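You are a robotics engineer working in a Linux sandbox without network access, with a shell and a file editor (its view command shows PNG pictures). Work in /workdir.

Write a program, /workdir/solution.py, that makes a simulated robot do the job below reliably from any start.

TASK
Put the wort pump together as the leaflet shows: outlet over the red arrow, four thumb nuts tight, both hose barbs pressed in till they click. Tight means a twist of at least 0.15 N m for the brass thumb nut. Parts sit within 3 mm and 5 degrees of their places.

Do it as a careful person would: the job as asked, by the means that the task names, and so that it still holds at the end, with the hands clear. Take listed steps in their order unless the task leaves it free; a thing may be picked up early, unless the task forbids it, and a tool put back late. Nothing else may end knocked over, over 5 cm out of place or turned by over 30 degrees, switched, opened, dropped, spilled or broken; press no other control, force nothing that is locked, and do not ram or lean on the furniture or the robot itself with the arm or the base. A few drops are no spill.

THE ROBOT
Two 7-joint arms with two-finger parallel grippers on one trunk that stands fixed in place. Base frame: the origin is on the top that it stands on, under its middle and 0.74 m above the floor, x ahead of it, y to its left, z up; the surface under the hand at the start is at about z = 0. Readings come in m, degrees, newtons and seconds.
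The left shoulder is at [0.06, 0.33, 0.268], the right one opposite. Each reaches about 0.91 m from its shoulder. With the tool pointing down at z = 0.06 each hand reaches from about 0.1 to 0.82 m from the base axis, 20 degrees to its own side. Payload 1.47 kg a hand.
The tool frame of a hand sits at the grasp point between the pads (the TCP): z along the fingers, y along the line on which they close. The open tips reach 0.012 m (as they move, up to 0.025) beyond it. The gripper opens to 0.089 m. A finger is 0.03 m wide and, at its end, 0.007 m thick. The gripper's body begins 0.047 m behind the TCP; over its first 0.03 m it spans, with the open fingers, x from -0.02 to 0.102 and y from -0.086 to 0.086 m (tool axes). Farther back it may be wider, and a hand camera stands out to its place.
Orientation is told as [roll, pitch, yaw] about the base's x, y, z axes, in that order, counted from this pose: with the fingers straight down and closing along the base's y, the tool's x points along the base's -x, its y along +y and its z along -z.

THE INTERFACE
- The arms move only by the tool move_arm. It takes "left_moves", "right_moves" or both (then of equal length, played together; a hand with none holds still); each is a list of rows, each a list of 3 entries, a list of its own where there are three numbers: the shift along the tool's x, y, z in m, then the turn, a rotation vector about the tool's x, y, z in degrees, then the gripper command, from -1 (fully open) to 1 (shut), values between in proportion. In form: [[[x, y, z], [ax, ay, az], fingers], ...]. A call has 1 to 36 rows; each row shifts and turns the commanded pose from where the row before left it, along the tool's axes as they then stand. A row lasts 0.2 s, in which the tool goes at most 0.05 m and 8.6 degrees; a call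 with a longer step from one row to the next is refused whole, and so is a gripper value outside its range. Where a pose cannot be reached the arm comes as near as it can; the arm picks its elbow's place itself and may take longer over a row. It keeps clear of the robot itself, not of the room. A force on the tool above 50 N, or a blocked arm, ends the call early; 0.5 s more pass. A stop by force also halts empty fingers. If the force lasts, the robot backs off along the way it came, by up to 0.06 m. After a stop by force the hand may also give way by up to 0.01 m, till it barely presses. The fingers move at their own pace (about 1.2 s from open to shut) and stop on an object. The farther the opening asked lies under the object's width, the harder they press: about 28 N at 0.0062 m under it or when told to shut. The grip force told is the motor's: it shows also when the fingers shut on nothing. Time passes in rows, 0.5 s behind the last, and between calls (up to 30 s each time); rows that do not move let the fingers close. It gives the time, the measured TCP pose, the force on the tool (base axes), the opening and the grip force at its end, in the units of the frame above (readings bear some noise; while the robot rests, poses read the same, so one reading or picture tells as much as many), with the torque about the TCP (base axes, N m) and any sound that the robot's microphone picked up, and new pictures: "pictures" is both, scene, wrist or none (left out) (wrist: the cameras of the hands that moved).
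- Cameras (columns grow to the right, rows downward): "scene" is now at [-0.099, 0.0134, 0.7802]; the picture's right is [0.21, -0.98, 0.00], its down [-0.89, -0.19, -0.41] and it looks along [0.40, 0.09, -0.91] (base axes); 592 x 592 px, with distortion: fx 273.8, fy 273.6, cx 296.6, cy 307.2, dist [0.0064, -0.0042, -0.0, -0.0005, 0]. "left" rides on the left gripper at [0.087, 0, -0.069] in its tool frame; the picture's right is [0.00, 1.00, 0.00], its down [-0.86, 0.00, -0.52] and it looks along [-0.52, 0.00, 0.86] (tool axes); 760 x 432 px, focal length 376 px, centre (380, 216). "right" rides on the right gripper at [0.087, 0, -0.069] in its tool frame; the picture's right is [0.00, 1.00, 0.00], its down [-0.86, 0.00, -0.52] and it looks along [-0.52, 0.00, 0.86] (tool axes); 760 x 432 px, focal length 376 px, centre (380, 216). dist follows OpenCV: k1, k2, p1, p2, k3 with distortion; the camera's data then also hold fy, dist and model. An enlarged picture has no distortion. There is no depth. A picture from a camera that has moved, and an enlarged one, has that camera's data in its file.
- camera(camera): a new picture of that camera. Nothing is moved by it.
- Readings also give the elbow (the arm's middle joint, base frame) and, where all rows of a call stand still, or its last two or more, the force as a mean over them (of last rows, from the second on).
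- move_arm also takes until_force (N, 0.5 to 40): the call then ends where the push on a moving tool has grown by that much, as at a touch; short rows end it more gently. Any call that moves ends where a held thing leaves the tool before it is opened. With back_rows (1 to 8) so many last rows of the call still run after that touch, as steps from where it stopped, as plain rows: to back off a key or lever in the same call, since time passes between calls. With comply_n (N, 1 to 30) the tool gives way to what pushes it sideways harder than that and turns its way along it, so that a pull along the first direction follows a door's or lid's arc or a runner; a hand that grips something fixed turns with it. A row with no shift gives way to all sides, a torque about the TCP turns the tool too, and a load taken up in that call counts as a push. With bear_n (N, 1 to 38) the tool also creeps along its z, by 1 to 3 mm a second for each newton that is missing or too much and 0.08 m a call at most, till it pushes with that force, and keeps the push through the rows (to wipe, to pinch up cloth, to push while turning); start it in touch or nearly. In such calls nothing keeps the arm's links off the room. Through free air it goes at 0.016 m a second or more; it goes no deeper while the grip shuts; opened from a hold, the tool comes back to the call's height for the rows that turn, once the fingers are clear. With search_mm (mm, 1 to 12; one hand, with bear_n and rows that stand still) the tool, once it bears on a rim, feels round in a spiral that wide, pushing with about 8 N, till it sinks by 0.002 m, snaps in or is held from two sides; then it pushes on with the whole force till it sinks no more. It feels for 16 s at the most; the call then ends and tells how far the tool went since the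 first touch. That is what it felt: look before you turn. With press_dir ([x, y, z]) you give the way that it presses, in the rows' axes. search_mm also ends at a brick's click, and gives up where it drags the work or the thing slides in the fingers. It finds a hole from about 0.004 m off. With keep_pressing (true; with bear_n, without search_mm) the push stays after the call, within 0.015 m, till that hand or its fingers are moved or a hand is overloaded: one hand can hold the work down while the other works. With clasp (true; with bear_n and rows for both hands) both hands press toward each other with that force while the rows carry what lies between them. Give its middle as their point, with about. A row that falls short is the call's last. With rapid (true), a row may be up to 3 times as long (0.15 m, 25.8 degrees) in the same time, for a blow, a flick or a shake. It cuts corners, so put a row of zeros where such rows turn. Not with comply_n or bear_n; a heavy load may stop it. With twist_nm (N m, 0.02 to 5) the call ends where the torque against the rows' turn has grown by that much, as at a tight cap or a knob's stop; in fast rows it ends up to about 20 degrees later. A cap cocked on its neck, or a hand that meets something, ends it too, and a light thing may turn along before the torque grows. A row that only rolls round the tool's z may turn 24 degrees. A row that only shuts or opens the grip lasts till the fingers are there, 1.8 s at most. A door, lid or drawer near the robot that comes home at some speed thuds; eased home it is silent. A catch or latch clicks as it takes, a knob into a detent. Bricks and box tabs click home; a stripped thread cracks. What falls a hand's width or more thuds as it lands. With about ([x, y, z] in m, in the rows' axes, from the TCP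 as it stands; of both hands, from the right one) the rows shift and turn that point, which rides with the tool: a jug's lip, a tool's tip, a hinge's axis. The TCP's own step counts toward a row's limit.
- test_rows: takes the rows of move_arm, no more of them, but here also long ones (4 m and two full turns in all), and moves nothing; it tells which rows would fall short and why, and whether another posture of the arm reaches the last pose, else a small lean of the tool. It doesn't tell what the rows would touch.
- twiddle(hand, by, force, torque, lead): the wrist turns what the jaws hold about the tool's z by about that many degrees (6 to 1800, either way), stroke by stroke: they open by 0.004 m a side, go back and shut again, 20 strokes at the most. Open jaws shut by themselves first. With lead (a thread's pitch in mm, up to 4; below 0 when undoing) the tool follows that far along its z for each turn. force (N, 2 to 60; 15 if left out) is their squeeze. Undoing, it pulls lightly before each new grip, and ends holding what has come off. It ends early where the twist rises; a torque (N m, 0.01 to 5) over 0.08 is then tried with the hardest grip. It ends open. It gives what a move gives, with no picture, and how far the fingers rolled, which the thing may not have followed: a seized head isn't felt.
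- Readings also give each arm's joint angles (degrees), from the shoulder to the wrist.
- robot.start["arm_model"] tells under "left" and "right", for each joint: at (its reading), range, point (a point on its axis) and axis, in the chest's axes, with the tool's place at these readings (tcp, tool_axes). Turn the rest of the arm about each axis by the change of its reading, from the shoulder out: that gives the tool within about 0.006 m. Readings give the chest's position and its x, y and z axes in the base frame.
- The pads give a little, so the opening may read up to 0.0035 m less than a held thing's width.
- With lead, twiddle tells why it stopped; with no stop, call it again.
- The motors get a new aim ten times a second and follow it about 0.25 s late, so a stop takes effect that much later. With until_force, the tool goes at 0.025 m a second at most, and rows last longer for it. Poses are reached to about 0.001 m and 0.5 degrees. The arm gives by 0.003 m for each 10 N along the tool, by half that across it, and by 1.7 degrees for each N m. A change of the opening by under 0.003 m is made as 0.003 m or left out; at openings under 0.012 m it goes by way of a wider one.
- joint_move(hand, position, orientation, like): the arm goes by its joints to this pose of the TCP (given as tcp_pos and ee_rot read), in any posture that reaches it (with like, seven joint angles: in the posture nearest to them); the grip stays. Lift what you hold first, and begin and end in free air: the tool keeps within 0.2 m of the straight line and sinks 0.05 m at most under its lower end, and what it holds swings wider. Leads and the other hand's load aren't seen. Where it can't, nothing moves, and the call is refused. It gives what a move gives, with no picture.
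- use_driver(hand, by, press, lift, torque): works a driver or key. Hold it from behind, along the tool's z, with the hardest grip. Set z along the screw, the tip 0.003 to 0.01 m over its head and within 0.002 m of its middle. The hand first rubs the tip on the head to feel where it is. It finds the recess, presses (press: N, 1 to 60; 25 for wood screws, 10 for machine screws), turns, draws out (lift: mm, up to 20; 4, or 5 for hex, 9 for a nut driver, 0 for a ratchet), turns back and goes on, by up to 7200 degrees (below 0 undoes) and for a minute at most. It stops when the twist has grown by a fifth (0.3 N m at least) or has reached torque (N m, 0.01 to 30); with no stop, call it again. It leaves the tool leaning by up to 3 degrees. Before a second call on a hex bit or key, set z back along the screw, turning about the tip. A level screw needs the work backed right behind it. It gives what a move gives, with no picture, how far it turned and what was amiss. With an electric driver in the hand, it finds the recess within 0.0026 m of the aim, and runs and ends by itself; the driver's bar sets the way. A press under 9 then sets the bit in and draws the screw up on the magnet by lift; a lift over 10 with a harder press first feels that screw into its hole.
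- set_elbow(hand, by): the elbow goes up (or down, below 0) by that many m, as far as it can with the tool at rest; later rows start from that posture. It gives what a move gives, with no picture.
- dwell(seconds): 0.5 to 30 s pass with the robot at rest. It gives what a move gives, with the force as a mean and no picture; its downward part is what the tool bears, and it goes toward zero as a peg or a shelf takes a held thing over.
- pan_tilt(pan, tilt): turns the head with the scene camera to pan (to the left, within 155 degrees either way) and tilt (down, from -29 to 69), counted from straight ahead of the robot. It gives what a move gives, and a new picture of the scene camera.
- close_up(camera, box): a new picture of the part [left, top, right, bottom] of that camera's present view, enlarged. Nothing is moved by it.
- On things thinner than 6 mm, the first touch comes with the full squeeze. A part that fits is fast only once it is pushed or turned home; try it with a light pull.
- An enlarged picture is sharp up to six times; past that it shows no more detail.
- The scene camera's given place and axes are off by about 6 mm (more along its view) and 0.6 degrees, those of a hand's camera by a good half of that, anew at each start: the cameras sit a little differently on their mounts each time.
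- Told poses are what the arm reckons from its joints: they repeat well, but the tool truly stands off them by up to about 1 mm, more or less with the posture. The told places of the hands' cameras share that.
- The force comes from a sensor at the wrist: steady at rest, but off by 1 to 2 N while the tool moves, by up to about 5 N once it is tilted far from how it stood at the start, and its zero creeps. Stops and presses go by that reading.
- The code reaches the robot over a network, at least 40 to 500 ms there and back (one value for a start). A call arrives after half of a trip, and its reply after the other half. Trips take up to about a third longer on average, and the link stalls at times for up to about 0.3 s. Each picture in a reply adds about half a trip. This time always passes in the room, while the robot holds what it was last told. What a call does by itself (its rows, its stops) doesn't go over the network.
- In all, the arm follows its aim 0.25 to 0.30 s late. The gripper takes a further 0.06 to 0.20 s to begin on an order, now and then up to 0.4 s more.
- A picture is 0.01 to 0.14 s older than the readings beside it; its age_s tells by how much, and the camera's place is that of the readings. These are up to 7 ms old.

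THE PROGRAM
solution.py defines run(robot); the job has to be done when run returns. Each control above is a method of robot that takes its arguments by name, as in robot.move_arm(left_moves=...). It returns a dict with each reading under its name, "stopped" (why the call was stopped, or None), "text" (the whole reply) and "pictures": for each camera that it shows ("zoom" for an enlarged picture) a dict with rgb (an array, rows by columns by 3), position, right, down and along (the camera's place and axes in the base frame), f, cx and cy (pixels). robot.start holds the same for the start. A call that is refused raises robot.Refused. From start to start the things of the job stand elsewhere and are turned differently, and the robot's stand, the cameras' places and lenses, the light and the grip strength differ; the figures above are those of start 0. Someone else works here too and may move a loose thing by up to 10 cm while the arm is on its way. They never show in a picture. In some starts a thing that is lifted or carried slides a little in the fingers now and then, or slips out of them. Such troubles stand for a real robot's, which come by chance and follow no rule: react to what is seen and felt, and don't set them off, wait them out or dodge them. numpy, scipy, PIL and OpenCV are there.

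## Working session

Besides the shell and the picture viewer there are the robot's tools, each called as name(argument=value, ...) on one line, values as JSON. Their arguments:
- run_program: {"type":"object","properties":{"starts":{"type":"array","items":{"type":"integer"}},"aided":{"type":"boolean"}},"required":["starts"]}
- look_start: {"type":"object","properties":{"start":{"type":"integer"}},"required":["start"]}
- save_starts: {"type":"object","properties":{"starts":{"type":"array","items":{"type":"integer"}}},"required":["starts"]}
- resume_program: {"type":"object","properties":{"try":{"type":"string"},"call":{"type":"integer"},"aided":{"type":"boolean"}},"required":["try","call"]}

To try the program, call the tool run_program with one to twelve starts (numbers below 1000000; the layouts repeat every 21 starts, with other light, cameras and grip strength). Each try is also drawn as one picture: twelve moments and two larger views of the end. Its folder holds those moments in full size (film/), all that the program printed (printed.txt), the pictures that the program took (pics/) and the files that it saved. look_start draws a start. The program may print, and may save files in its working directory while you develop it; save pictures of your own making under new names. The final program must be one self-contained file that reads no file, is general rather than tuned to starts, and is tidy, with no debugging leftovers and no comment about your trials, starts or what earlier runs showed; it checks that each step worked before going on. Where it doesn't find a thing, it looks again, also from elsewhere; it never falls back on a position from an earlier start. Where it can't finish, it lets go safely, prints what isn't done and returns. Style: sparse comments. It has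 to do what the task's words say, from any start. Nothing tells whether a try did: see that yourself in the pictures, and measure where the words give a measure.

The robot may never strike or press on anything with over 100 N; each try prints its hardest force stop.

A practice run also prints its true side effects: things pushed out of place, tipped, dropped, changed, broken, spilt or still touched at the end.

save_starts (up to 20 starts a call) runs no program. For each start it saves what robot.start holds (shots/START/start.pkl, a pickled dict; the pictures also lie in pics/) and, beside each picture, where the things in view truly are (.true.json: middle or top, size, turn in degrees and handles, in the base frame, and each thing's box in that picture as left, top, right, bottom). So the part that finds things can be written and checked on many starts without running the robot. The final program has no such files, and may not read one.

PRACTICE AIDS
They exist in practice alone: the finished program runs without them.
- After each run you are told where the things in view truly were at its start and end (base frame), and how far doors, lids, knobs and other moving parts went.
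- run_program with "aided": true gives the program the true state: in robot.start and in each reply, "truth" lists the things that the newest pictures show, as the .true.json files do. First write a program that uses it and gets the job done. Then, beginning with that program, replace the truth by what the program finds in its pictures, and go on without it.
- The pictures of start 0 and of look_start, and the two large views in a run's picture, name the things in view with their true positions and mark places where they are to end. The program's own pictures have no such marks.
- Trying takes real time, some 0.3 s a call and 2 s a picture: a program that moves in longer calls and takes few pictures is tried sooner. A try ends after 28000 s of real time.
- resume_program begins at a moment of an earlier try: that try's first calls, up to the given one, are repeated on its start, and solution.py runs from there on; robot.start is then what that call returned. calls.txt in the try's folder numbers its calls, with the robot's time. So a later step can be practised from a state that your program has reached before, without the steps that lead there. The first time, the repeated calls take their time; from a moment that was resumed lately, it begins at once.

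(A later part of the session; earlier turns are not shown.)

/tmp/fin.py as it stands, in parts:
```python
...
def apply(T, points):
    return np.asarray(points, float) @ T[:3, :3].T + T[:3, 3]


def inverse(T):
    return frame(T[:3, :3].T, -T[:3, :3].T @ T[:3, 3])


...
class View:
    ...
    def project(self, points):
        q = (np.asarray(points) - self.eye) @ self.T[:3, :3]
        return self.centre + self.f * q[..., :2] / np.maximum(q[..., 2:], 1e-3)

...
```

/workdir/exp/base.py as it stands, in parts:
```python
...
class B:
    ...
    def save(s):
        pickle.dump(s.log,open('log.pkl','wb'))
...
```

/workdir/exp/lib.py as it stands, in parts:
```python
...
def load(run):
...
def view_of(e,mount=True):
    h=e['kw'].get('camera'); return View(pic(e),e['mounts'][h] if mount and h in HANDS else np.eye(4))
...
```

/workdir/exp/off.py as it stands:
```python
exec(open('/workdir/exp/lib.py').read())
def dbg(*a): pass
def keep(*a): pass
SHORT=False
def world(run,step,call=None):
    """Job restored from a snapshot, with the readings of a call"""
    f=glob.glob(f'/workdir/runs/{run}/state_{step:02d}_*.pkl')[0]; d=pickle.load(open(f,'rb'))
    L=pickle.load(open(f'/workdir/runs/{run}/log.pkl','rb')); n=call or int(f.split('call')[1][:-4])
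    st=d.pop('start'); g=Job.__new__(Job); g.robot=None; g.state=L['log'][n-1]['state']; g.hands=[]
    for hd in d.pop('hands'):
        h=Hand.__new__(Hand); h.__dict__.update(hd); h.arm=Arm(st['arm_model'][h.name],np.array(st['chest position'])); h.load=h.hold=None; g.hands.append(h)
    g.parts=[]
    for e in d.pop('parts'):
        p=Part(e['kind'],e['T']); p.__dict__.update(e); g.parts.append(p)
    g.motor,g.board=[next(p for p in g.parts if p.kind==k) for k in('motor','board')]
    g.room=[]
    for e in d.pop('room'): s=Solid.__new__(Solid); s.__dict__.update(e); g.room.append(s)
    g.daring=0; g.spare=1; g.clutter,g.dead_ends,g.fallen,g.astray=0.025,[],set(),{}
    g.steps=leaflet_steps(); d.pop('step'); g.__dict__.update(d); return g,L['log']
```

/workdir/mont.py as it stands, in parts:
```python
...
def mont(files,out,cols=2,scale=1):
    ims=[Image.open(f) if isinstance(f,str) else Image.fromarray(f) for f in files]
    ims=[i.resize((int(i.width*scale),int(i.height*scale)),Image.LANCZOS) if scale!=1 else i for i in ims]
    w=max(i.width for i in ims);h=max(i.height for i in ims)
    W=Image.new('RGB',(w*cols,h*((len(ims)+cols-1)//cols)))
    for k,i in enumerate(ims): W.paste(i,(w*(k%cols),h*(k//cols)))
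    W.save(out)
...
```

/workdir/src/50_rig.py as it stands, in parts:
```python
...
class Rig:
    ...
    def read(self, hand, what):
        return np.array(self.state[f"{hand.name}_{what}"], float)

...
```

View /tmp/m.png

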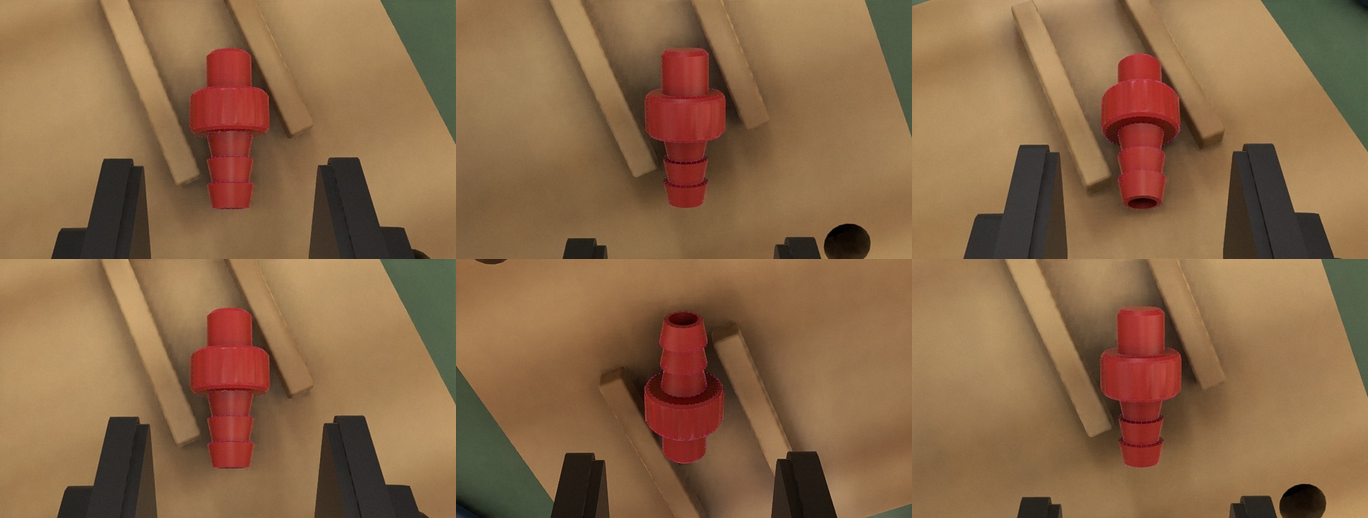

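```bash
cd /workdir; cat src/20_shapes.py
```

```text
# ---------------------------------------------------------------- shapes

class Solid:
    """A box or a cylinder, given by a frame and half sizes, with or without a bore along its z."""

    def __init__(self, T, half, cylinder=False, margin=0.0, bore=0.0):
        self.T, self.half, self.cylinder, self.margin, self.bore = T, np.asarray(half, float), cylinder, margin, bore

    def at(self, T, margin=0.0):
        return Solid(T @ self.T, self.half, self.cylinder, self.margin + margin, self.bore)

    def local(self, points):
        return (points - self.T[:3, 3]) @ self.T[:3, :3]

    def distance(self, points):
        p = self.local(points)
        x, y, z = p[..., 0], p[..., 1], np.abs(p[..., 2]) - self.half[2]
        if self.cylinder:
            x = np.hypot(x, y) - self.half[0]
            y = np.minimum(x, 0)
        else:
            x, y = np.abs(x) - self.half[0], np.abs(y) - self.half[1]
        outside = np.sqrt(np.maximum(x, 0) ** 2 + np.maximum(y, 0) ** 2 + np.maximum(z, 0) ** 2)
        distance = outside + np.minimum(np.maximum(np.maximum(x, y), z), 0)
        if self.bore:
            distance = np.maximum(distance, self.bore - np.hypot(p[..., 0], p[..., 1]))
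        return distance - self.margin

    def hides(self, eye, points):
        """Which of the points this solid hides from the eye."""
        half = self.half + self.margin - np.minimum(0.0002, 0.4 * self.half)
        start = self.local(eye)
        ray = self.local(points) - start + 1e-12
        near, far = (-half - start) / ray, (half - start) / ray
        enter, leave = np.minimum(near, far), np.maximum(near, far)
        if self.cylinder:
            a, b = (ray[:, :2] ** 2).sum(1), ray[:, :2] @ start[:2]
            square = b * b - a * (start[:2] @ start[:2] - half[0] ** 2)
            root = np.sqrt(np.maximum(square, 0))
            enter[:, 0], leave[:, 0] = (-b - root) / a, (-b + root) / a
        enter, leave = np.maximum(enter.max(1), 0), np.minimum(leave.min(1), 1)
        if not self.bore:
            return enter < leave
        widest = np.maximum(*(np.linalg.norm(start[:2] + t[:, None] * ray[:, :2], axis=1) for t in (enter, leave)))
        return (enter < leave) & (widest > self.bore + 0.0002)

    def corners(self):
        a = np.radians(np.arange(45, 405, 22.5 if self.cylinder else 90))
        ring = np.c_[np.cos(a), np.sin(a), np.ones_like(a)] * (1 if self.cylinder else (2 ** 0.5, 2 ** 0.5, 1))
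        return apply(self.T, np.vstack([ring, ring * (1, 1, -1)]) * self.half)


class Balls:
    def __init__(self, centres, radii):
        self.centres, self.radii = centres, radii

    def hides(self, eye, points):
        rays, offsets = points - eye, self.centres - eye
        t = np.clip(rays @ offsets.T / (rays ** 2).sum(1, keepdims=True), 0, 1)
        misses = np.linalg.norm(t[..., None] * rays[:, None] - offsets, axis=2)
        return ((misses < self.radii) & (t > 0)).any(1)


def box(low, high, margin=0.0, bore=0.0):
    low, high = np.array(low, float), np.array(high, float)
    return Solid(frame(p=(low + high) / 2), (high - low) / 2, False, margin, bore)


def post(radius, bottom, top, x=0.0, y=0.0, margin=0.0, bore=0.0):
    return Solid(frame(p=(x, y, (bottom + top) / 2)), (radius, radius, (top - bottom) / 2), True, margin, bore)


class Shape:
    """A part's solids and the edges that show in a picture. Sizes are given in mm."""

    def __init__(self, height, radius, symmetry=0):
        self.height, self.radius, self.symmetry = height / 1000, radius / 1000, symmetry
        self.middle, self.size = UP * self.height / 2, max(2.9 * self.radius, self.height)
        self.solids, self.cones = [], []
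        self.points, self.tangents = np.zeros((0, 3)), np.zeros((0, 3))
        self.spacing = float(np.clip(radius / 9, 1.2, 5))

    def _add(self, points, tangents):
        self.points = np.vstack([self.points, np.array(points) / 1000])
        self.tangents = np.vstack([self.tangents, tangents])
        return self

    def rings(self, *circles, x=0, y=0):
        for r, z in circles:
            a = np.linspace(0, 2 * np.pi, max(14, int(2 * np.pi * r / self.spacing)), endpoint=False)
            self._add(np.c_[x + r * np.cos(a), y + r * np.sin(a), z + 0 * a], np.c_[-np.sin(a), np.cos(a), 0 * a])
        return self

    def lathe(self, *profile, x=0, y=0, bore=0, edges=True):
        for (r0, z0), (r1, z1) in zip(profile, profile[1:]):
            if z1 > z0:
                self.solids.append(post(*np.array([min(r0, r1), z0, z1, x, y]) / 1000, bore=bore / 1000))
            if edges and z1 > z0 + 2:
                self.cones.append((x, y, r0, z0, r1, z1))
        return self.rings(*profile, x=x, y=y) if edges else self

    def slab(self, x0, x1, y0, y1, z0, z1, bore=0, edges=True):
        self.solids.append(box(np.array([x0, y0, z0]) / 1000, np.array([x1, y1, z1]) / 1000, bore=bore / 1000))
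        corners = np.array([(x0, y0), (x1, y0), (x1, y1), (x0, y1), (x0, y0)], float)
        for z in (z0, z1) if edges else ():
            for a, b in zip(corners, corners[1:]):
                t = np.linspace(0.04, 0.96, int(np.linalg.norm(b - a) / self.spacing))[:, None]
                self._add(np.c_[a + t * (b - a), z + 0 * t], np.tile([*unit(b - a), 0], (len(t), 1)))
        return self

    def bolt_holes(self, *circles):
        for x, y in STUDS_MM:
            self.rings(*circles, x=x, y=y)
        return self

    def edges(self, eye):
        """Points and tangents of the edges that an eye sees, all in the part's frame."""
        points, tangents = [self.points], [self.tangents]
        for x, y, r0, z0, r1, z1 in self.cones:
            towards = eye[:2] * 1000 - (x, y)
            spread = np.arccos(min(1, r0 / max(np.linalg.norm(towards), 1e-6)))
            t = np.linspace(0.1, 0.9, max(2, int((z1 - z0) / self.spacing)))[:, None]
            for a in np.arctan2(towards[1], towards[0]) + np.array([spread, -spread]):
                p, q = (np.array([x + r * np.cos(a), y + r * np.sin(a), z]) for r, z in ((r0, z0), (r1, z1)))
                points.append((p + t * (q - p)) / 1000)
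                tangents.append(np.tile(unit(q - p), (len(t), 1)))
        points, tangents = np.vstack(points), np.vstack(tangents)
        seen = ~hidden(self.solids, eye, points) & (np.abs((unit(points - eye) * tangents).sum(1)) < 0.93)
        return points[seen], tangents[seen]


def hidden(solids, eye, points):
    result = np.zeros(len(points), bool)
    for solid in solids:
        result |= solid.hides(eye, points)
    return result


STUDS_MM = ((34, 34), (-34, -34), (34, -34), (-34, 34))


def build_shapes():
    motor = (Shape(131, 60, 360).slab(-75, 75, -60, 60, 0, 8).lathe((37, 8), (37, 78), bore=18.8, edges=False)
             .slab(-44, 44, -44, 44, 78, 88, bore=18.8).rings((18.8, 88)))
    for x, y in STUDS_MM:
        motor.lathe((3, 88), (3, 130), (2, 131), x=x, y=y)
    barb = Shape(45, 14).lathe((5.3, 0), (6.45, 1.1), (6.45, 12), (10, 12), (11, 13), (11, 23), (10, 24), (6.5, 24),
                               (5, 31), (6.5, 31), (5, 38), (6.5, 38), (4.9, 45))
    return {
        "motor": motor,
        "board": Shape(28, 110, 360).slab(-100, 100, -85, 85, 0, 28)
        .rings((7.5, 28), x=-70, y=55).rings((7.5, 28), y=55),
        "housing": Shape(50, 40, 360).lathe((18, 0), (18, 22), bore=14.5, edges=False)
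        .slab(-44, 44, -44, 44, 22, 28, bore=14.5).bolt_holes((3.7, 28))
        .lathe((29, 28), (29, 40), (24.6, 40), (24.6, 46), bore=21.5).rings((21.5, 46))
        .slab(29, 52, -6.5, 6.5, 26, 39, edges=False).lathe((11, 24), (11, 49.7), x=62).rings((6.9, 49.8), x=62),
        "shaft": Shape(48, 9).lathe((3.4, 0), (4, 0.6), (4, 47.4), (3.4, 48)),
        "washer": Shape(5, 11).lathe((10.5, 0), (11, 0.5), (11, 4.5), (10.5, 5))
        .rings((5.1, 5), (5.1, 0)),
        "impeller": Shape(23, 20).lathe((13, 0), (13, 13), (20, 13), (20, 15), (8, 15), (8, 23))
        .rings((4.6, 22.8), (4.6, 0.2)),
        "seal": Shape(6, 29).lathe((29, 0.4), (29, 5.6), bore=25).rings((25.2, 5.7)),
        "sleeve": Shape(18, 9).lathe((6.4, 0), (7, 0.6), (7, 17.4), (6.4, 18)).rings((4, 18), (4, 0)),
        "cover": Shape(28, 40, 90).slab(-44, 44, -44, 44, 0, 8).bolt_holes((3.7, 8))
        .lathe((12, 8), (12, 27.6)).rings((6.9, 27.7)),
        "nut": Shape(16, 11).lathe((8, 0), (8, 4), (10.3, 4), (11.2, 4.9), (11.2, 15.2), (10.3, 16))
        .rings((3.8, 16), (3.8, 0)),
        "red barb": barb,
        "blue barb": barb,
    }


SHAPES = build_shapes()
COUNTS = {"housing": 1, "shaft": 1, "washer": 2, "impeller": 1, "seal": 1, "sleeve": 4, "cover": 1, "nut": 4,
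          "red barb": 1, "blue barb": 1}
REVERSIBLE = ("shaft", "washer", "seal", "sleeve")


class Part:
    """A part in its frame. One that may have fallen is doubtful till it has been located from several sides."""

    def __init__(self, kind, T, score=0.0):
        self.kind, self.T, self.shape, self.score = kind, T, SHAPES[kind], score
        self.seat = None
        self.doubtful = self.located = False

    @property
    def middle(self):
        return apply(self.T, self.shape.middle)

    @property
    def tilt(self):
        return float(np.degrees(np.arccos(np.clip(self.T[2, 2], -1, 1))))

    @property
    def bottom(self):
        return min(solid.corners()[:, 2].min() for solid in self.solids())

    def solids(self, margin=0.0):
        return [solid.at(self.T, margin) for solid in self.shape.solids]

    def halo(self):
        """Points around the part's top, from which to tell how much of it would show."""
        a = np.radians(np.arange(0, 360, 30))
        top = max(solid.corners()[:, 2].max() for solid in self.solids())
        return np.c_[self.middle[:2] + self.shape.radius * np.c_[np.cos(a), np.sin(a)], 0 * a + top + 0.001]


def posed(kind, R, middle):
    return frame(R, middle - R @ SHAPES[kind].middle)


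class Stack:
    """The motor with the parts on it, as one shape. What leans with the shaft only hides edges."""

    middle, radius = SHAPES["motor"].middle, SHAPES["motor"].radius

    def __init__(self, fitted):
        self.members = [(SHAPES["motor"], np.eye(4))] + [(part.shape, part.seat) for part in fitted]

    def edges(self, eye):
        solids = [[s.at(seat) for s in shape.solids] for shape, seat in self.members]
        points, tangents = [], []
        for i, (shape, seat) in enumerate(self.members):
            if any(shape is SHAPES[kind] for kind in ("shaft", "washer", "impeller")):
                continue
            p, t = shape.edges(apply(inverse(seat), eye))
            p, t = apply(seat, p), t @ seat[:3, :3].T
            seen = ~hidden([s for group in solids[:i] + solids[i + 1:] for s in group], eye, p)
            points.append(p[seen])
            tangents.append(t[seen])
        return np.vstack(points), np.vstack(tangents)
```

```bash
cd /workdir; cat /tmp/loc.py | head -30; cat exp/lib.py; sed -n 1,80p src/40_vision.py
```

```text
exec(open('/workdir/exp/off.py').read())
def dbg(*a): print(*a)
def views_at(run,n):
    L=load(run)['log']; fits=[f for f in L[n-1]['fits'] if f['tag'].startswith('locate')]
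    pe=[x for x in L[:n] if x.get('pics') and x['control']=='close_up'][-len(fits):]; out=[]
    for x,f in zip(pe,fits):
        bl=[]
        for name,dd in f['blockers']:
            c=Solid if name=='Solid' else Balls; o=c.__new__(c); o.__dict__.update(dd); bl.append(o)
        out.append(view_of(x).behind(bl))
    return out,fits[0]['T']
import pickle,time,sys,glob,json,os
sys.path.insert(0,'/workdir')
from mont import mont
from PIL import Image
for _f in sorted(glob.glob('/workdir/src/[1-9]*.py')): exec(compile(open(_f).read(),_f,'exec'))
NAME={'pump motor':'motor','pump housing':'housing','thrust washer':'washer','impeller':'impeller','housing seal':'seal','pump cover':'cover','stud sleeve':'sleeve','brass thumb nut':'nut','blue hose barb':'blue barb','red hose barb':'red barb','ceramic shaft':'shaft'}
def load(run):
    L=pickle.load(open(f'/workdir/runs/{run}/log.pkl','rb'))
    for i,e in enumerate(L['log']):
        for k,p in e.get('pics',{}).items():
            p['file']=None
    files=sorted(f for f in glob.glob(f'/workdir/runs/{run}/pics/*.png') if not os.path.basename(f).startswith('000'))
    pics=[p for e in L['log'] for p in e.get('pics',{}).values()]
    assert len(pics)==len(files),(len(pics),len(files))
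    for p,f in zip(pics,files): p['file']=f
    return L
def pic(e):
    p=dict(list(e['pics'].values())[0]); p['rgb']=np.array(Image.open(p['file']).convert('RGB')); return p
def view_of(e,mount=True):
    h=e['kw'].get('camera'); return View(pic(e),e['mounts'][h] if mount and h in HANDS else np.eye(4))
def truth_frame(t):
    k=NAME.get(t['name']); c=np.array(t['centre'],float); R=yawed(t['yaw'])
    if k is None: return None,None
    if 'barb' in k and t['tilt']>45: R=R@turn((0,1,0),90)
    o=c-R@(0.0145 if k=='housing' else 0,0,SHAPES[k].height/2)
    return k,frame(R,o)
def draw(im,v,shape,T,col=(255,0,255),blockers=(),s=1):
    for u in v.outline(shape,T)[1]:
        u=(u+0.5)*s-0.5
        if 0<=u[0]<im.shape[1]-1 and 0<=u[1]<im.shape[0]-1: im[int(round(u[1])),int(round(u[0]))]=col

class FR:
    def __init__(s,st):
        s.start=dict(st); s.start.setdefault('pictures',{h:dict(f=376,rgb=np.zeros((432,760,3))) for h in HANDS})


# ---------------------------------------------------------------- pictures

BENCH_GREEN = np.array([-0.21, -0.22], np.float32)


class View:
    """A picture with its camera, and the things that are known to stand in its way."""

    def __init__(self, picture, mount=np.eye(4), blockers=()):
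        self.blockers = list(blockers)
        self.rgb = np.ascontiguousarray(picture["rgb"][..., :3])
        u, _, vt = np.linalg.svd(np.stack([picture[k] for k in ("right", "down", "along")], 1))
        self.T = frame(u @ vt, picture["position"]) @ mount
        self.eye = self.T[:3, 3]
        self.f = float(picture["f"])
        self.centre = np.array([picture["cx"], picture["cy"]], float) - 0.5
        self.size = np.array(self.rgb.shape[1::-1])
        self.smooth = cv2.GaussianBlur(np.log(self.rgb.astype(np.float32) + 25), (0, 0), 0.9)
        self.grain = float(np.median(np.linalg.norm(np.diff(self.smooth[::4], axis=1), axis=2)))
        self.fields = {}

    def behind(self, solids):
        """The same view with more things in the way."""
        view = copy.copy(self)
        view.blockers = self.blockers + list(solids)
        return view

    def project(self, points):
        q = (np.asarray(points) - self.eye) @ self.T[:3, :3]
        return self.centre + self.f * q[..., :2] / np.maximum(q[..., 2:], 1e-3)

    def rays(self, pixels):
        q = (np.asarray(pixels, float) - self.centre) / self.f
        return unit(np.concatenate([q, np.ones_like(q[..., :1])], -1) @ self.T[:3, :3].T)

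    def hit(self, pixels, z):
        """Where the rays through these pixels meet the level plane at height z."""
        rays = self.rays(pixels)
        return self.eye + rays * (z - self.eye[2]) / np.minimum(rays[..., 2:], -1e-3)

    def contains(self, pixels, border=3):
        return ((pixels >= border) & (pixels < self.size - 1 - border)).all(-1)

    def scale(self, point):
        """Pixels per metre at this point."""
        return self.f / max((point - self.eye) @ self.T[:3, 2], 0.02)

    def shows(self, points, border=3):
        return self.contains(self.project(points), border) & ~hidden(self.blockers, self.eye, points)

    def outline(self, shape, T):
        """A shape's edge points that show, their pixels and normals, and what share of its edges they are."""
        points, tangents = shape.edges(apply(inverse(T), self.eye))
        shown = self.shows(apply(T, points))
        points, tangents = points[shown], tangents[shown]
        pixels = self.project(apply(T, points))
        along = unit(self.project(apply(T, points + 1e-4 * tangents)) - pixels)
        return points, pixels, along[:, ::-1] * (1, -1), float(shown.mean())

    def nearest_edges(self, pixels, normals, radius):
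        """The likeliest edge along each normal, with a weight from 0 to 1."""
        t = np.arange(-radius - 1, radius + 1.01, 0.5)
        grid = (pixels[:, None] + t[:, None] * normals[:, None]).astype(np.float32)
        strip = cv2.remap(self.smooth, grid[..., 0], grid[..., 1], cv2.INTER_CUBIC, borderMode=cv2.BORDER_REPLICATE)
        slope = np.linalg.norm(strip[:, 2:] - strip[:, :-2], axis=2)
        before, middle, after, t = slope[:, :-2], slope[:, 1:-1], slope[:, 2:], t[2:-2]
        peaks = (middle >= before) & (middle >= after)
        best = np.arange(len(pixels)), np.argmax(peaks * np.sqrt(middle) * np.exp(-(t / radius) ** 2), 1)
        a, b, c = before[best], middle[best], after[best]
        offset = t[best[1]] + 0.25 * np.clip((a - c) / (a - 2 * b + c - 1e-9), -2, 2)
        weight = np.clip((b - 1.5 * self.grain - 0.008) / 0.05, 0, 1) * peaks[best] * self.contains(pixels)
        return pixels + offset[:, None] * normals, weight

    def field(self, step):
        """Edge strength times the doubled edge angle, as complex numbers, at one pixel for each step."""
        if step not in self.fields:
            small = cv2.resize(self.smooth, None, fx=1 / step, fy=1 / step, interpolation=cv2.INTER_AREA)
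            gradient = cv2.Sobel(small, -1, 1, 0, scale=1 / 8) + 1j * cv2.Sobel(small, -1, 0, 1, scale=1 / 8)
```

```bash
cd /workdir; cat > /tmp/t17.py <<'E'
exec(open('/tmp/loc.py').read())
g,L=world('036_start157',16); B=g.board.T
LL=load('036_start157')['log']
ims=[]
for n in (536,537,538,539,540,541,542,543,544,545,546,549,570,597):
    e=LL[n-1]
    if not e.get('pics'): continue
    v=view_of(e)
    for z in (0.036,):
        xs=np.arange(-105,105,0.25); ys=np.arange(90,-90,-0.25)
        X,Y=np.meshgrid(xs,ys); P=apply(B,np.stack([X/1000,Y/1000,0*X+z],-1).reshape(-1,3))
        uv=v.project(P).reshape(*X.shape,2).astype(np.float32)
        im=cv2.remap(v.rgb,uv[...,0],uv[...,1],cv2.INTER_LINEAR)
        for x in range(-100,101,10): im[::4,int((x+105)*4)]=(255,255,255) if x%50 else (0,0,255)
        for y in range(-80,81,10): im[int((90-y)*4),::4]=(255,255,255) if y%50 else (0,0,255)
        f=f'/tmp/b{n}.png'; Image.fromarray(im).save(f); ims.append(f); print(n,e['control'],apply(inverse(B),v.eye).round(3))
mont(ims[:6],'/tmp/m.png',3,0.7)
E
python /tmp/t17.py
```

```text
539 camera [ 0.056 -0.033  0.313]
542 close_up [0.002 0.038 0.212]
544 close_up [-0.052 -0.089  0.164]
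546 close_up [ 0.131 -0.086  0.165]
549 camera [ 0.024 -0.021  0.223]
570 camera [0.053 0.043 0.215]
597 camera [ 0.001 -0.075  0.203]
```

View /tmp/m.png

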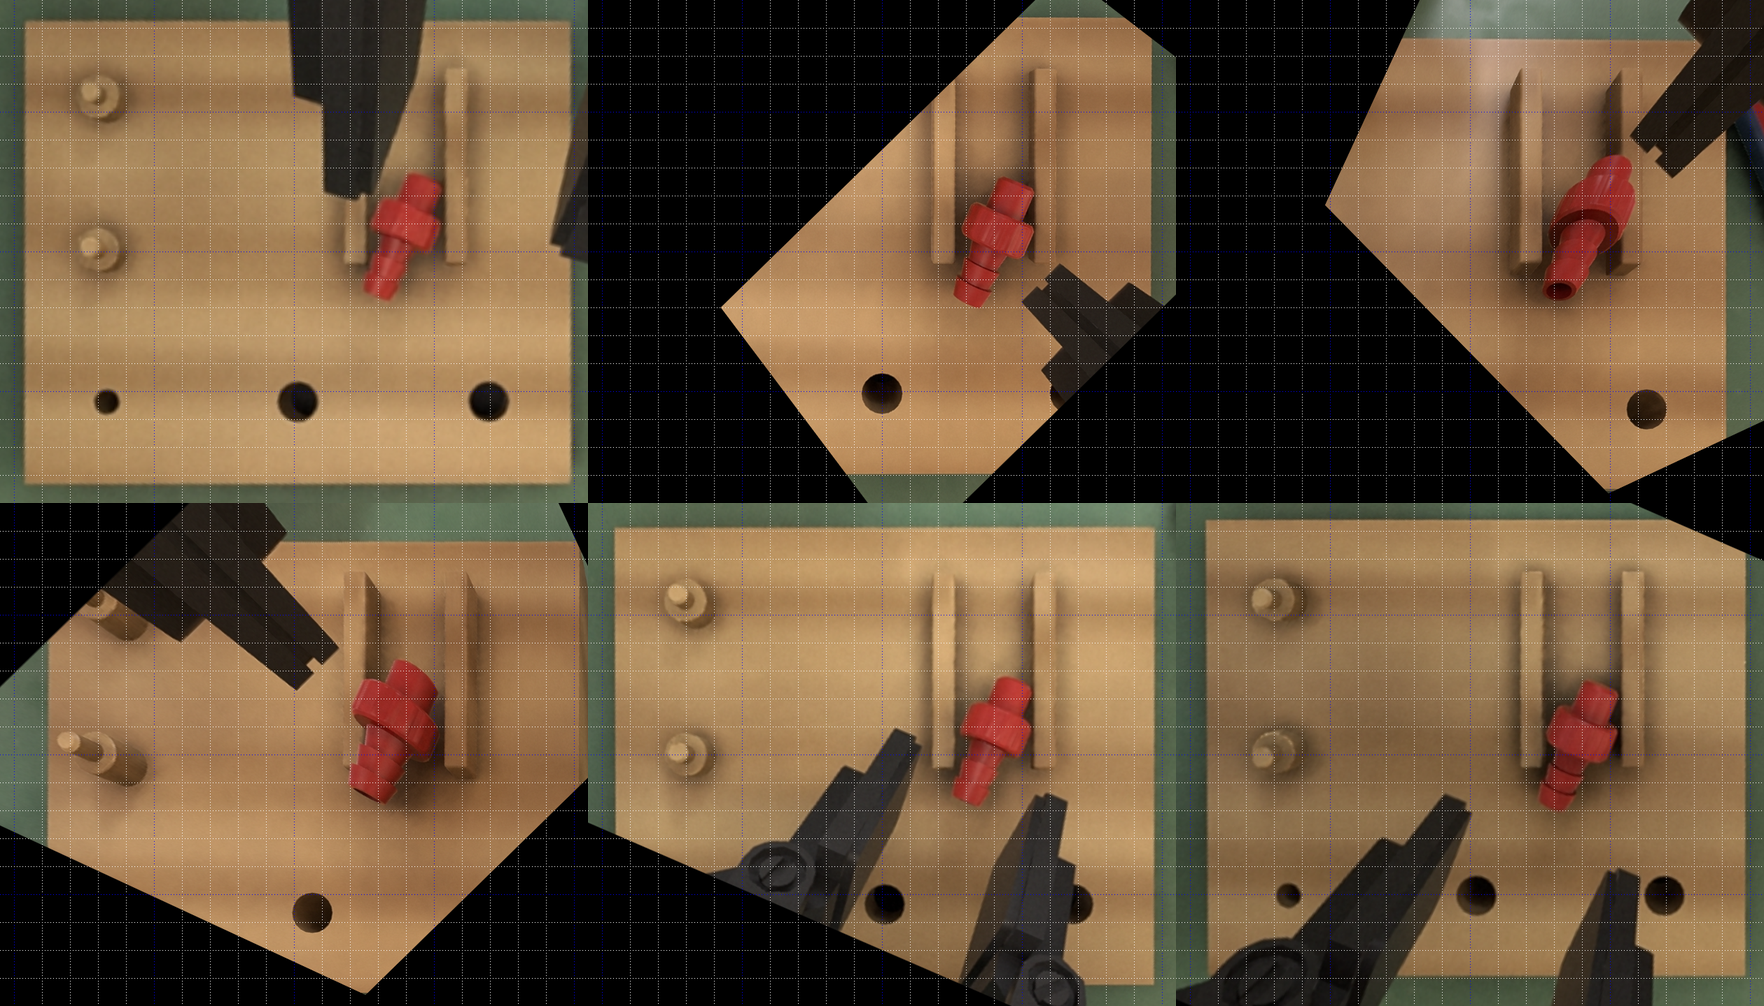

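```bash
cd /workdir; cat /tmp/ed.py; cat src/45_detect.py; sed -n 80,230p src/40_vision.py
```

```text
def sub(f,a,b,n=1):
    f='/workdir/src/'+f; s=open(f).read(); assert s.count(a)>=1,(f,a); assert n==0 or s.count(a)==n,(f,a,s.count(a)); open(f,'w').write(s.replace(a,b))


# ---------------------------------------------------------------- finding parts

ON_SIDE, UPSIDE_DOWN = turn((0, 1, 0), 90), turn((0, 1, 0), 180)
BOARD_TOP = 0.028

# kind: colour, least share of that colour, least edge match, height in the parts board, radius on which it lies
LOOKS = {
    "motor": ("blue", 0.1, 0.28, None, None),
    "board": ("wood", 0.5, 0.3, None, None),
    "housing": ("dark", 0.4, 0.35, None, None),
    "cover": ("white", 0.4, 0.42, None, None),
    "impeller": ("orange", 0.45, 0.35, None, None),
    "seal": ("red", 0.12, 0.45, 0.036, None),
    "red barb": ("red", 0.6, 0.2, None, 0.011),
    "blue barb": ("blue", 0.6, 0.2, None, 0.011),
    "nut": ("yellow", 0.25, 0.5, None, 0.0112),
    "washer": ("green", 0.35, 0.55, 0.036, None),
    "sleeve": ("white", 0.3, 0.5, None, 0.007),
    "shaft": ("white", 0.12, 0.25, 0.004, 0.004),
}


def colour_masks(view):
    """For each colour, masks of the pixels that have it, the strictest first."""
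    red, blue = np.moveaxis(chroma(view.rgb), 2, 0)
    green = greenness(view.rgb)
    light = view.smooth[..., 1] - np.median(view.smooth[..., 1][green] if green.any() else view.smooth[..., 1])
    plain = (np.abs(red) < 0.13) & (np.abs(blue) < 0.22) & ~green
    yellow = (red > -0.14) & (red + blue < -0.42) & (blue < -0.45)
    glare = (view.rgb[..., :2].min(2) > 215) & (blue < red - 0.02)
    depth = cv2.GaussianBlur(red + blue, (0, 0), 1.2)
    window = 2 * int(np.clip(0.008 * view.scale(view.hit(view.size / 2, 0)), 3, 60)) + 1
    usual = cv2.medianBlur(np.clip(128 + 128 * depth[::4, ::4], 0, 255).astype(np.uint8), window) / 128 - 1
    return {
        "blue": [(blue - red > 0.4) & (blue > 0.12)],
        "red": [(red > 0.45) & (red + blue > 0.25)],
        "orange": [(red > r) & (blue < b) & (red + blue < 0.15) for r, b in ((0.25, -0.42), (0.12, -0.22))],
        "yellow": [yellow, yellow | glare | (red > -0.05) & (red + blue < -0.25)],
        "wood": [(red > 0.06) & (red < 0.4) & (blue < -0.12) & (blue > -0.6)],
        "green": [green & (depth < cv2.resize(usual, tuple(view.size)) - 0.08)],
        "white": [plain & (light > -0.45), plain & (light > 0.1)],
        "dark": [~green & (np.abs(red) < 0.25) & (np.abs(blue) < 0.25) & (light < -0.3)],
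    }


def silhouette(view, solids):
    mask = np.zeros(view.rgb.shape[:2], np.uint8)
    for solid in solids:
        cv2.fillConvexPoly(mask, cv2.convexHull(np.round(view.project(solid.corners())).astype(np.int32)), 1)
    return mask > 0


def resting_poses(kind, on_board, fallen):
    """How a part may rest: (axes, height of its origin, range of yaws that look different)."""
    shape, (stowed, side) = SHAPES[kind], LOOKS[kind][3:]
    floor = BOARD_TOP if on_board else 0.0
    upright = (np.eye(3), floor, min(shape.symmetry, 180 if kind in ("motor", "board") else 360))
    lying = [(ON_SIDE, floor + side, 180 if kind in ("sleeve", "shaft") else 360)] if side else []
    if stowed:
        poses = [(np.eye(3), stowed, 0)] if on_board else []
        return poses + (lying or [upright]) if fallen else poses
    if on_board and not fallen:
        return []
    if "barb" in kind:
        return lying + [upright] * fallen
    if fallen and kind in ("nut", "impeller", "cover"):
        lying.append((UPSIDE_DOWN, floor + shape.height, shape.symmetry))
    return [upright] + lying * fallen


def yaw_spread(shape, T):
    """The spread of a fit in which a part stays on what it rests on."""
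    turns = shape.symmetry or abs(T[2, 2]) < 0.9
    return 0.003, 0.003, 0, 0, 0, 4.0 if turns else 0


def overlap(view, part, mask):
    """How well a part's silhouette and the mask around it cover each other, from 0 to 1."""
    extent = max(np.linalg.norm(solid.corners() - part.middle, axis=1).max() for solid in part.solids())
    ticks = np.linspace(-1.2, 1.2, 60) * extent * view.scale(part.middle)
    pixels = view.project(part.middle) + np.stack(np.meshgrid(ticks, ticks), -1).reshape(-1, 2)
    u, v = np.round(pixels[view.shows(view.hit(pixels, part.middle[2]))]).astype(int).T
    patches = cv2.morphologyEx(mask.astype(np.uint8), cv2.MORPH_CLOSE, np.ones((5, 5), np.uint8))
    contours = cv2.findContours(patches, cv2.RETR_EXTERNAL, cv2.CHAIN_APPROX_SIMPLE)[0]
    patch, inside = cv2.drawContours(patches, contours, -1, 1, -1)[v, u] > 0, silhouette(view, part.solids())[v, u]
    return (patch & inside).sum() / max((patch | inside).sum(), 1)


def distinct(trials, count):
    """The best of the (match, frame) trials, leaving out those that are turned much like a better one."""
    kept = []
    for match, T in sorted(trials, key=lambda trial: -trial[0]):
        if len(kept) < count and all(angle_between(T, other) > 14 for _, other in kept):
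            kept.append((match, T))
    return kept


def match_at(view, kind, mask, pixel, poses):
    """The part, in one of the poses, that best matches the edges and the mask near this pixel; or None."""
    shape, trials, options = SHAPES[kind], [], []
    least_share, least_match = LOOKS[kind][1:3]
    for R, z, yaws in poses:
        middle = (R @ shape.middle)[2]
        at = view.hit(pixel, z + (0.01 if kind == "motor" else middle)) * (1, 1, 0) + UP * (z + middle)
        trials += [align(view, shape, posed(kind, yawed(yaw) @ R, at), 0.9 * max(shape.radius, shape.height / 2))
                   for yaw in np.arange(0, max(yaws, 1), 6 if shape.radius > 0.03 else 12)]
    for match, T in distinct(trials, 6):
        if match < 0.5 * least_match:
            break
        part = Part(kind, fit(view, shape, T, yaw_spread(shape, T), reach=0.05 * shape.radius + 0.001)[1])
        match, shown = align(view, shape, part.T, 0)[0], view.outline(shape, part.T)[3]
        inside = silhouette(view, part.solids())
        around = grown(inside, 0.25 * shape.radius * view.scale(part.middle) + 2) & ~grown(inside, 1)
        if match < least_match or shown < 0.25 or not inside.any() or not around.any():
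            continue
        share, spill = mask[inside].mean(), mask[around].mean()
        part.score = match * min(1.0, (share - spill) / (1.5 * least_share))
        if share > max(least_share * shown, 1.7 * spill):
            options.append(part)
    return max(options, key=lambda part: part.score * overlap(view, part, mask) ** 2, default=None)


def on_bench(bench, point):
    x, y, _ = apply(inverse(bench), point)
    return -BENCH[0] - 0.01 < x < 0.01 and abs(y) < BENCH[1] / 2 + 0.01


def grown(mask, pixels):
    return cv2.dilate(mask.astype(np.uint8), np.ones((2 * int(pixels) + 1,) * 2, np.uint8)) > 0


def blobs_of(view, mask, radius, least=0.15):
    """The middles of the patches in a mask that could be a part of this radius."""
    mask = cv2.morphologyEx(mask.astype(np.uint8), cv2.MORPH_CLOSE, np.ones((3, 3), np.uint8))
    _, _, stats, centres = cv2.connectedComponentsWithStats(mask)
    return [centres[i] for i in 1 + np.argsort(-stats[1:, 4])[:60]
            if least < stats[i, 4] / (view.scale(view.hit(centres[i], 0.02)) * radius) ** 2 < 16]


def detect(view, kinds, bench, known=(), fallen=()):
    """The parts of these kinds that show in a view, the best matches first. Fallen kinds may lie otherwise."""
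    masks, candidates, found = colour_masks(view), [], []
    board = next((p for p in known if p.kind == "board"), None)
    taken = silhouette(view, [s for p in known if p is not board for s in p.solids()])
    free = ~grown(taken, 0.003 * view.scale(view.hit(view.size / 2, 0)))
    view = view.behind(s for p in known for s in p.solids())
    for kind, mask in [(k, m & free) for k in kinds for m in masks[LOOKS[k][0]]]:
        for pixel in blobs_of(view, mask, SHAPES[kind].radius):
            spot = view.hit(pixel, 0.035)
            done = any(p.kind == kind and inside[tuple(pixel[::-1].astype(int))] for p, inside in candidates)
            if done or not on_bench(bench, spot) or not view.shows(spot[None])[0]:
                continue
            on_board = board is not None and board.solids()[0].distance(spot * (1, 1, 0)) < 0.001
            part = match_at(view, kind, mask, pixel, resting_poses(kind, on_board, kind in fallen))
            if part:
                candidates.append((part, silhouette(view, part.solids())))
    for part, inside in sorted(candidates, key=lambda candidate: -candidate[0].score):
        if not any((inside & other).sum() > 0.5 * min(inside.sum(), other.sum()) for _, other in found):
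            found.append((part, inside))
    return [part for part, _ in found]


def traces_of(view, kind, bench, known):
    """Places, on the bench or on the known parts, that have the colour and about the size of a part of this kind."""
    colour, radius, places = LOOKS[kind][0], SHAPES[kind].radius, []
    alike = silhouette(view, [s for part in known if LOOKS[part.kind][0] == colour for s in part.solids(0.003)])
    mask = colour_masks(view)[colour][0] & ~grown(alike, 0.003 * view.scale(view.hit(view.size / 2, 0)))
    supports = [s for part in known for s in part.solids()] + [TABLE]
    for pixel in blobs_of(view, mask, radius, 0.5):
        line = np.array([view.hit(pixel, z) for z in np.arange(0.15, 0, -0.003)])
        place = line[np.argmax(gap_to_solids(line[:, None], np.zeros(1), supports) < 0.007)]
        label = colour == "red" and any(p.kind == "motor" and p.solids()[0].distance(place) < 0.009 for p in known)
        if on_bench(bench, place) and view.shows(place[None])[0] and not label:
            places.append(place)
    return places


def meeting_point(views, pixels, near):
    across = [np.eye(3) - np.outer(ray, ray) for ray in (view.rays(pixel) for view, pixel in zip(views, pixels))]
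    return np.linalg.solve(sum(across) + 1e-3 * np.eye(3), sum(A @ v.eye for A, v in zip(across, views)) + 1e-3 * near)


def attitudes(kind):
    """Axes in which a part may have come to rest on uneven ground."""
    symmetry = SHAPES[kind].symmetry
    for tilt in range(0, 46 if symmetry else 91 if kind in REVERSIBLE else 181, 15):
        for towards in np.linspace(0, 360, max(1, round(24 * np.sin(np.radians(tilt)))), endpoint=False):
            yield from (yawed(towards) @ turn((0, 1, 0), tilt) @ yawed(yaw) for yaw in range(0, symmetry or 1, 12))


def settled(kind, T):
    """The frame, with a round part's y axis level, and moved to a way of resting if it is near to one."""
    part, axis = Part(kind, T), T[:3, 2]
    if not part.shape.symmetry:
        axis = -axis if kind in REVERSIBLE and axis[2] < 0 else axis
        T = posed(kind, yawed(heading(axis)) @ turn((0, 1, 0), np.degrees(np.arccos(axis[2]))), part.middle)
    for R, z, _ in resting_poses(kind, False, True) + resting_poses(kind, True, True):
        rest = posed(kind, yawed(heading(T[:3, 1]) - 90) @ R, part.middle)
        if angle_between(rest, T) < 6 and abs(rest[2, 3] - z) < 0.002:
            return shifted(rest, (z - rest[2, 3]) * UP)
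    return T


def triangulate(views, kind, near):
    """The frame of a part that lies anyhow near a point, from views from several sides; or None."""
    shape, trials = SHAPES[kind], []
    size = max(shape.radius, shape.height / 2)
    reach = max(min(size, 0.012), 0.7 * size) + 0.003
    masks = [colour_masks(view)[LOOKS[kind][0]][0] for view in views]
    blobs = [min(blobs_of(view, mask, shape.radius, 0.5), default=None,
                 key=lambda pixel: np.linalg.norm(pixel - view.project(near))) for view, mask in zip(views, masks)]
    starts = [near]
    if sum(blob is not None for blob in blobs) > 1:
        starts.append(meeting_point(*zip(*[pair for pair in zip(views, blobs) if pair[1] is not None]), near))
    if np.linalg.norm(starts[-1] - near) < size:
        starts = starts[-1:]
    for start, R in [(start, R) for start in starts for R in attitudes(kind)]:
        slid = [align(view, shape, posed(kind, R, start), reach, view.T[:3, 2]) for view in views]
        pixels = [view.project(apply(T, shape.middle)) for view, (_, T) in zip(views, slid)]
        trials.append((sum(match for match, _ in slid), posed(kind, R, meeting_point(views, pixels, start))))

    def refined(T):
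        first, spread = 0.12 * size * views[0].scale(near) + 4, (0.004, 0.004, 0.004, 8, 8, 8)
        x, share = adjust(shape, views, lambda y: [nudged(T, y, pivot=shape.middle)] * len(views), spread,
                          [first, first, first / 1.5, first / 2.5, 2.5, 2])
        part = Part(kind, nudged(T, x, pivot=shape.middle))
        match = np.mean([align(view, shape, part.T, 0.0005)[0] for view in views])
        cover = np.mean([overlap(view, part, mask) for view, mask in zip(views, masks)])
        return match * (0.1 + cover) ** 2, match + 0.35 * cover, share, part

    _, likeness, share, part = max((refined(T) for _, T in distinct(trials, 12)), key=lambda option: option[0])
    dbg("located", kind, round(likeness, 2), round(share, 2), part.middle.round(4), round(part.tilt), round(heading(part.T[:3, 2])))
    for view in views: keep(view, shape, part.T, f"locate{views.index(view)}")
    return settled(kind, part.T) if likeness > 0.6 and share > 0.3 and part.bottom > -0.003 else None
            gradient = cv2.Sobel(small, -1, 1, 0, scale=1 / 8) + 1j * cv2.Sobel(small, -1, 0, 1, scale=1 / 8)
            doubled = (gradient ** 2).sum(2)
            doubled /= np.abs(doubled) + (0.035 + 1.5 * self.grain) ** 2
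            self.fields[step] = doubled.astype(np.complex64)
        return self.fields[step]


def align(view, shape, T, reach, plane=UP):
    """Slide the shape by up to reach within a plane to where its edges match best: (match, frame)."""
    middle = apply(T, shape.middle)
    scale = view.scale(middle)
    step = int(np.clip(round(scale * max(shape.radius / 40, 0.0005)), 1, 8))
    _, pixels, normals, shown = view.outline(shape, T)
    if len(pixels) < 15 or shown < 0.15:
        return 0.0, T
    r = int(reach * scale / step) + 1
    field = np.pad(view.field(step), r + 1)
    cells = np.round((pixels + 0.5) / step - 0.5).astype(int) + 1
    total = np.zeros((2 * r + 1, 2 * r + 1), np.complex64)
    for (u, v), n in zip(cells, ((normals @ (1, -1j)) ** 2).astype(np.complex64)):
        total += n * field[v:v + 2 * r + 1, u:u + 2 * r + 1]
    v, u = np.unravel_index(np.argmax(total.real), total.shape)
    ray = view.rays(view.project(middle) + step * np.array([u - r, v - r]))
    moved = view.eye + ray * ((middle - view.eye) @ plane) / (ray @ plane)
    return float(total.real[v, u] / len(cells) * np.sqrt(shown)), shifted(T, moved - middle)


def adjust(shape, views, place, spread, radii, start=0):
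    """Parameters x, of the given spread, for which the frames place(x) lay the shape on the views' edges.

    Also gives the share of the shape's edges that were found."""
    spread = np.asarray(spread, float)
    free = np.flatnonzero(spread)
    x, share = np.zeros(len(spread)) + start, 0.0
    slack = max(1.1, 0.00033 * views[0].scale(place(x)[0][:3, 3]))
    for radius in np.maximum(radii, 1.8 * slack):
        matches = []
        for view, T in zip(views, place(x)):
            points, pixels, normals, _ = view.outline(shape, T)
            if len(points) < 12:
                return x, 0.0
            matches.append((points, normals, *view.nearest_edges(pixels, normals, radius)))
        weight = np.concatenate([m[3] for m in matches])

        def misses(y):
            return np.concatenate([((view.project(apply(T, points)) - hits) * normals).sum(1)
                                   for view, T, (points, normals, hits, _) in zip(views, place(y), matches)])

        miss = misses(x)
        J = np.stack([(misses(x + 0.01 * spread * (np.arange(len(x)) == i)) - miss) * 100 for i in free], 1)
        step = np.zeros(len(free))
        for softness in (2, 1.4, 1, 1):
            w = weight / (1 + ((miss + J @ step) / (softness * max(0.6, radius / 4))) ** 2) / 4
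            step = np.linalg.solve(J.T @ (w[:, None] * J) + np.eye(len(free)),
                                   -J.T @ (w * miss) - x[free] / spread[free])
        x[free] += step * spread[free]
        share = float(np.mean(weight * (np.abs(miss + J @ step) < slack)))
    return x, share


def nudged(T, x, axes=np.eye(3), pivot=(0, 0, 0)):
    """The frame shifted by x[:3] and turned by x[3:] degrees about its pivot, both along the given axes."""
    R = Rotation.from_rotvec(np.radians(axes @ x[3:6])).as_matrix()
    about = apply(T, pivot)
    return frame(R @ T[:3, :3], about + R @ (T[:3, 3] - about) + axes @ x[:3])


def fit(view, shape, T, spread, axes=np.eye(3), reach=0.0015):
    """Refine a frame on one view: (share of edges found, frame)."""
    pivot = shape.middle
    first = max(3.0, reach * view.scale(T[:3, 3]))
    radii = [first, first] + [max(2.5, first / k) for k in (1.6, 2.5, 4)] + [2]
    x, share = adjust(shape, [view], lambda y: [nudged(T, y, axes, pivot)], spread, radii)
    return share, nudged(T, x, axes, pivot)


def chroma(rgb):
    """Red and blue against green, as logarithms, with the camera's colour cast taken out by the bench's green."""
    logs = np.log(cv2.GaussianBlur(rgb.astype(np.float32), (0, 0), 1.0) + 6)
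    colour = logs[..., ::2] - logs[..., 1:2]
    sample, bench = colour[::4, ::4].reshape(-1, 2), BENCH_GREEN
    for window in (0.15, 0.1, 0.07):
        near = sample[np.linalg.norm(sample - bench, axis=1) < window]
        if len(near) > 200:
            bench = np.median(near, 0)
    return colour - bench + BENCH_GREEN


def greenness(rgb):
    colour = chroma(rgb)
    return (colour.sum(2) < 0.6 * BENCH_GREEN.sum()) & (colour.max(2) < -0.06)


def from_above(views, cell=0.005, extent=1.2):
    """Table points on a grid, and for each whether a view shows green there (1), something else (0) or nothing."""
    ticks = np.arange(-extent, extent, cell)
    grid = np.stack([*np.meshgrid(ticks, ticks, indexing="ij"), np.zeros((len(ticks),) * 2)], -1)
    green = np.full(grid.shape[:2], np.nan)
    for view in views:
        pixels = view.project(grid)
        inside = view.contains(pixels)
        u, v = np.round(pixels[inside]).astype(int).T
        green[inside] = np.fmax(green[inside], greenness(view.rgb)[v, u])
    return grid, green


def find_bench(view):
    """The bench's frame: origin in the middle of its edge at the wall, x toward the wall."""
    grid, green = from_above([view])
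    mask = cv2.morphologyEx((green == 1).astype(np.uint8), cv2.MORPH_OPEN, np.ones((4, 4), np.uint8))
    _, labels, stats, centres = cv2.connectedComponentsWithStats(mask)
    main = 1 + np.argmax(stats[1:, 4])
    keep = [i for i in range(1, len(stats))
            if stats[i, 4] > 40 and np.linalg.norm(centres[i] - centres[main]) < 150]
    points = grid[np.isin(labels, keep)][::3]
    best = None
    for yaw in np.arange(-90, 90, 0.5):
        local = points @ yawed(yaw)
        low, high = np.percentile(local[:, :2], (0.1, 99.9), axis=0)
        cost = np.maximum(high - low - BENCH, 0).sum() * 3 + (high - low).sum()
        if best is None or cost < best[0]:
            best = cost, frame(yawed(yaw), yawed(yaw) @ (high[0], (low[1] + high[1]) / 2, 0))
    return best[1]


def find_leaflet(view, bench):
    """The leaflet's frame: origin in the middle of its foot, z up along its face, x into it."""
    green = cv2.GaussianBlur(greenness(view.rgb).astype(np.float32), (0, 0), 0.8)
    half, lean = LEAFLET_WIDTH / 2, turn((0, 1, 0), LEAFLET_LEAN)
    along, up = np.linspace(-half, half, 40), np.linspace(0.01, 0.14, 10)
    rim = np.vstack([np.c_[0 * along, along, 0 * along], np.c_[0 * up, 0 * up + half, up],
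                     np.c_[0 * up, 0 * up - half, up]])
    outward = np.repeat([(0, 0, -1), (0, 1, 0), (0, -1, 0)], (40, 10, 10), 0) * 0.007
    offsets = np.stack(np.meshgrid(np.arange(-0.36, -0.1, 0.005), np.arange(-0.4, 0.4, 0.005), [0.0]), -1)
    offsets = apply(bench, offsets.reshape(-1, 3))
    best = None
    for yaw in np.arange(-16, 17, 2):
        R = bench[:3, :3] @ yawed(yaw) @ lean
        score = 0
        for sign in (1, -1):
            pixels = view.project(offsets[:, None] + (rim + sign * outward) @ R.T).astype(np.float32)
            score = score + sign * cv2.remap(green, pixels[..., 0], pixels[..., 1], cv2.INTER_LINEAR).sum(1)
        if best is None or score.max() > best[0]:
            best = score.max(), frame(R, offsets[np.argmax(score)])
    return best[1]
```

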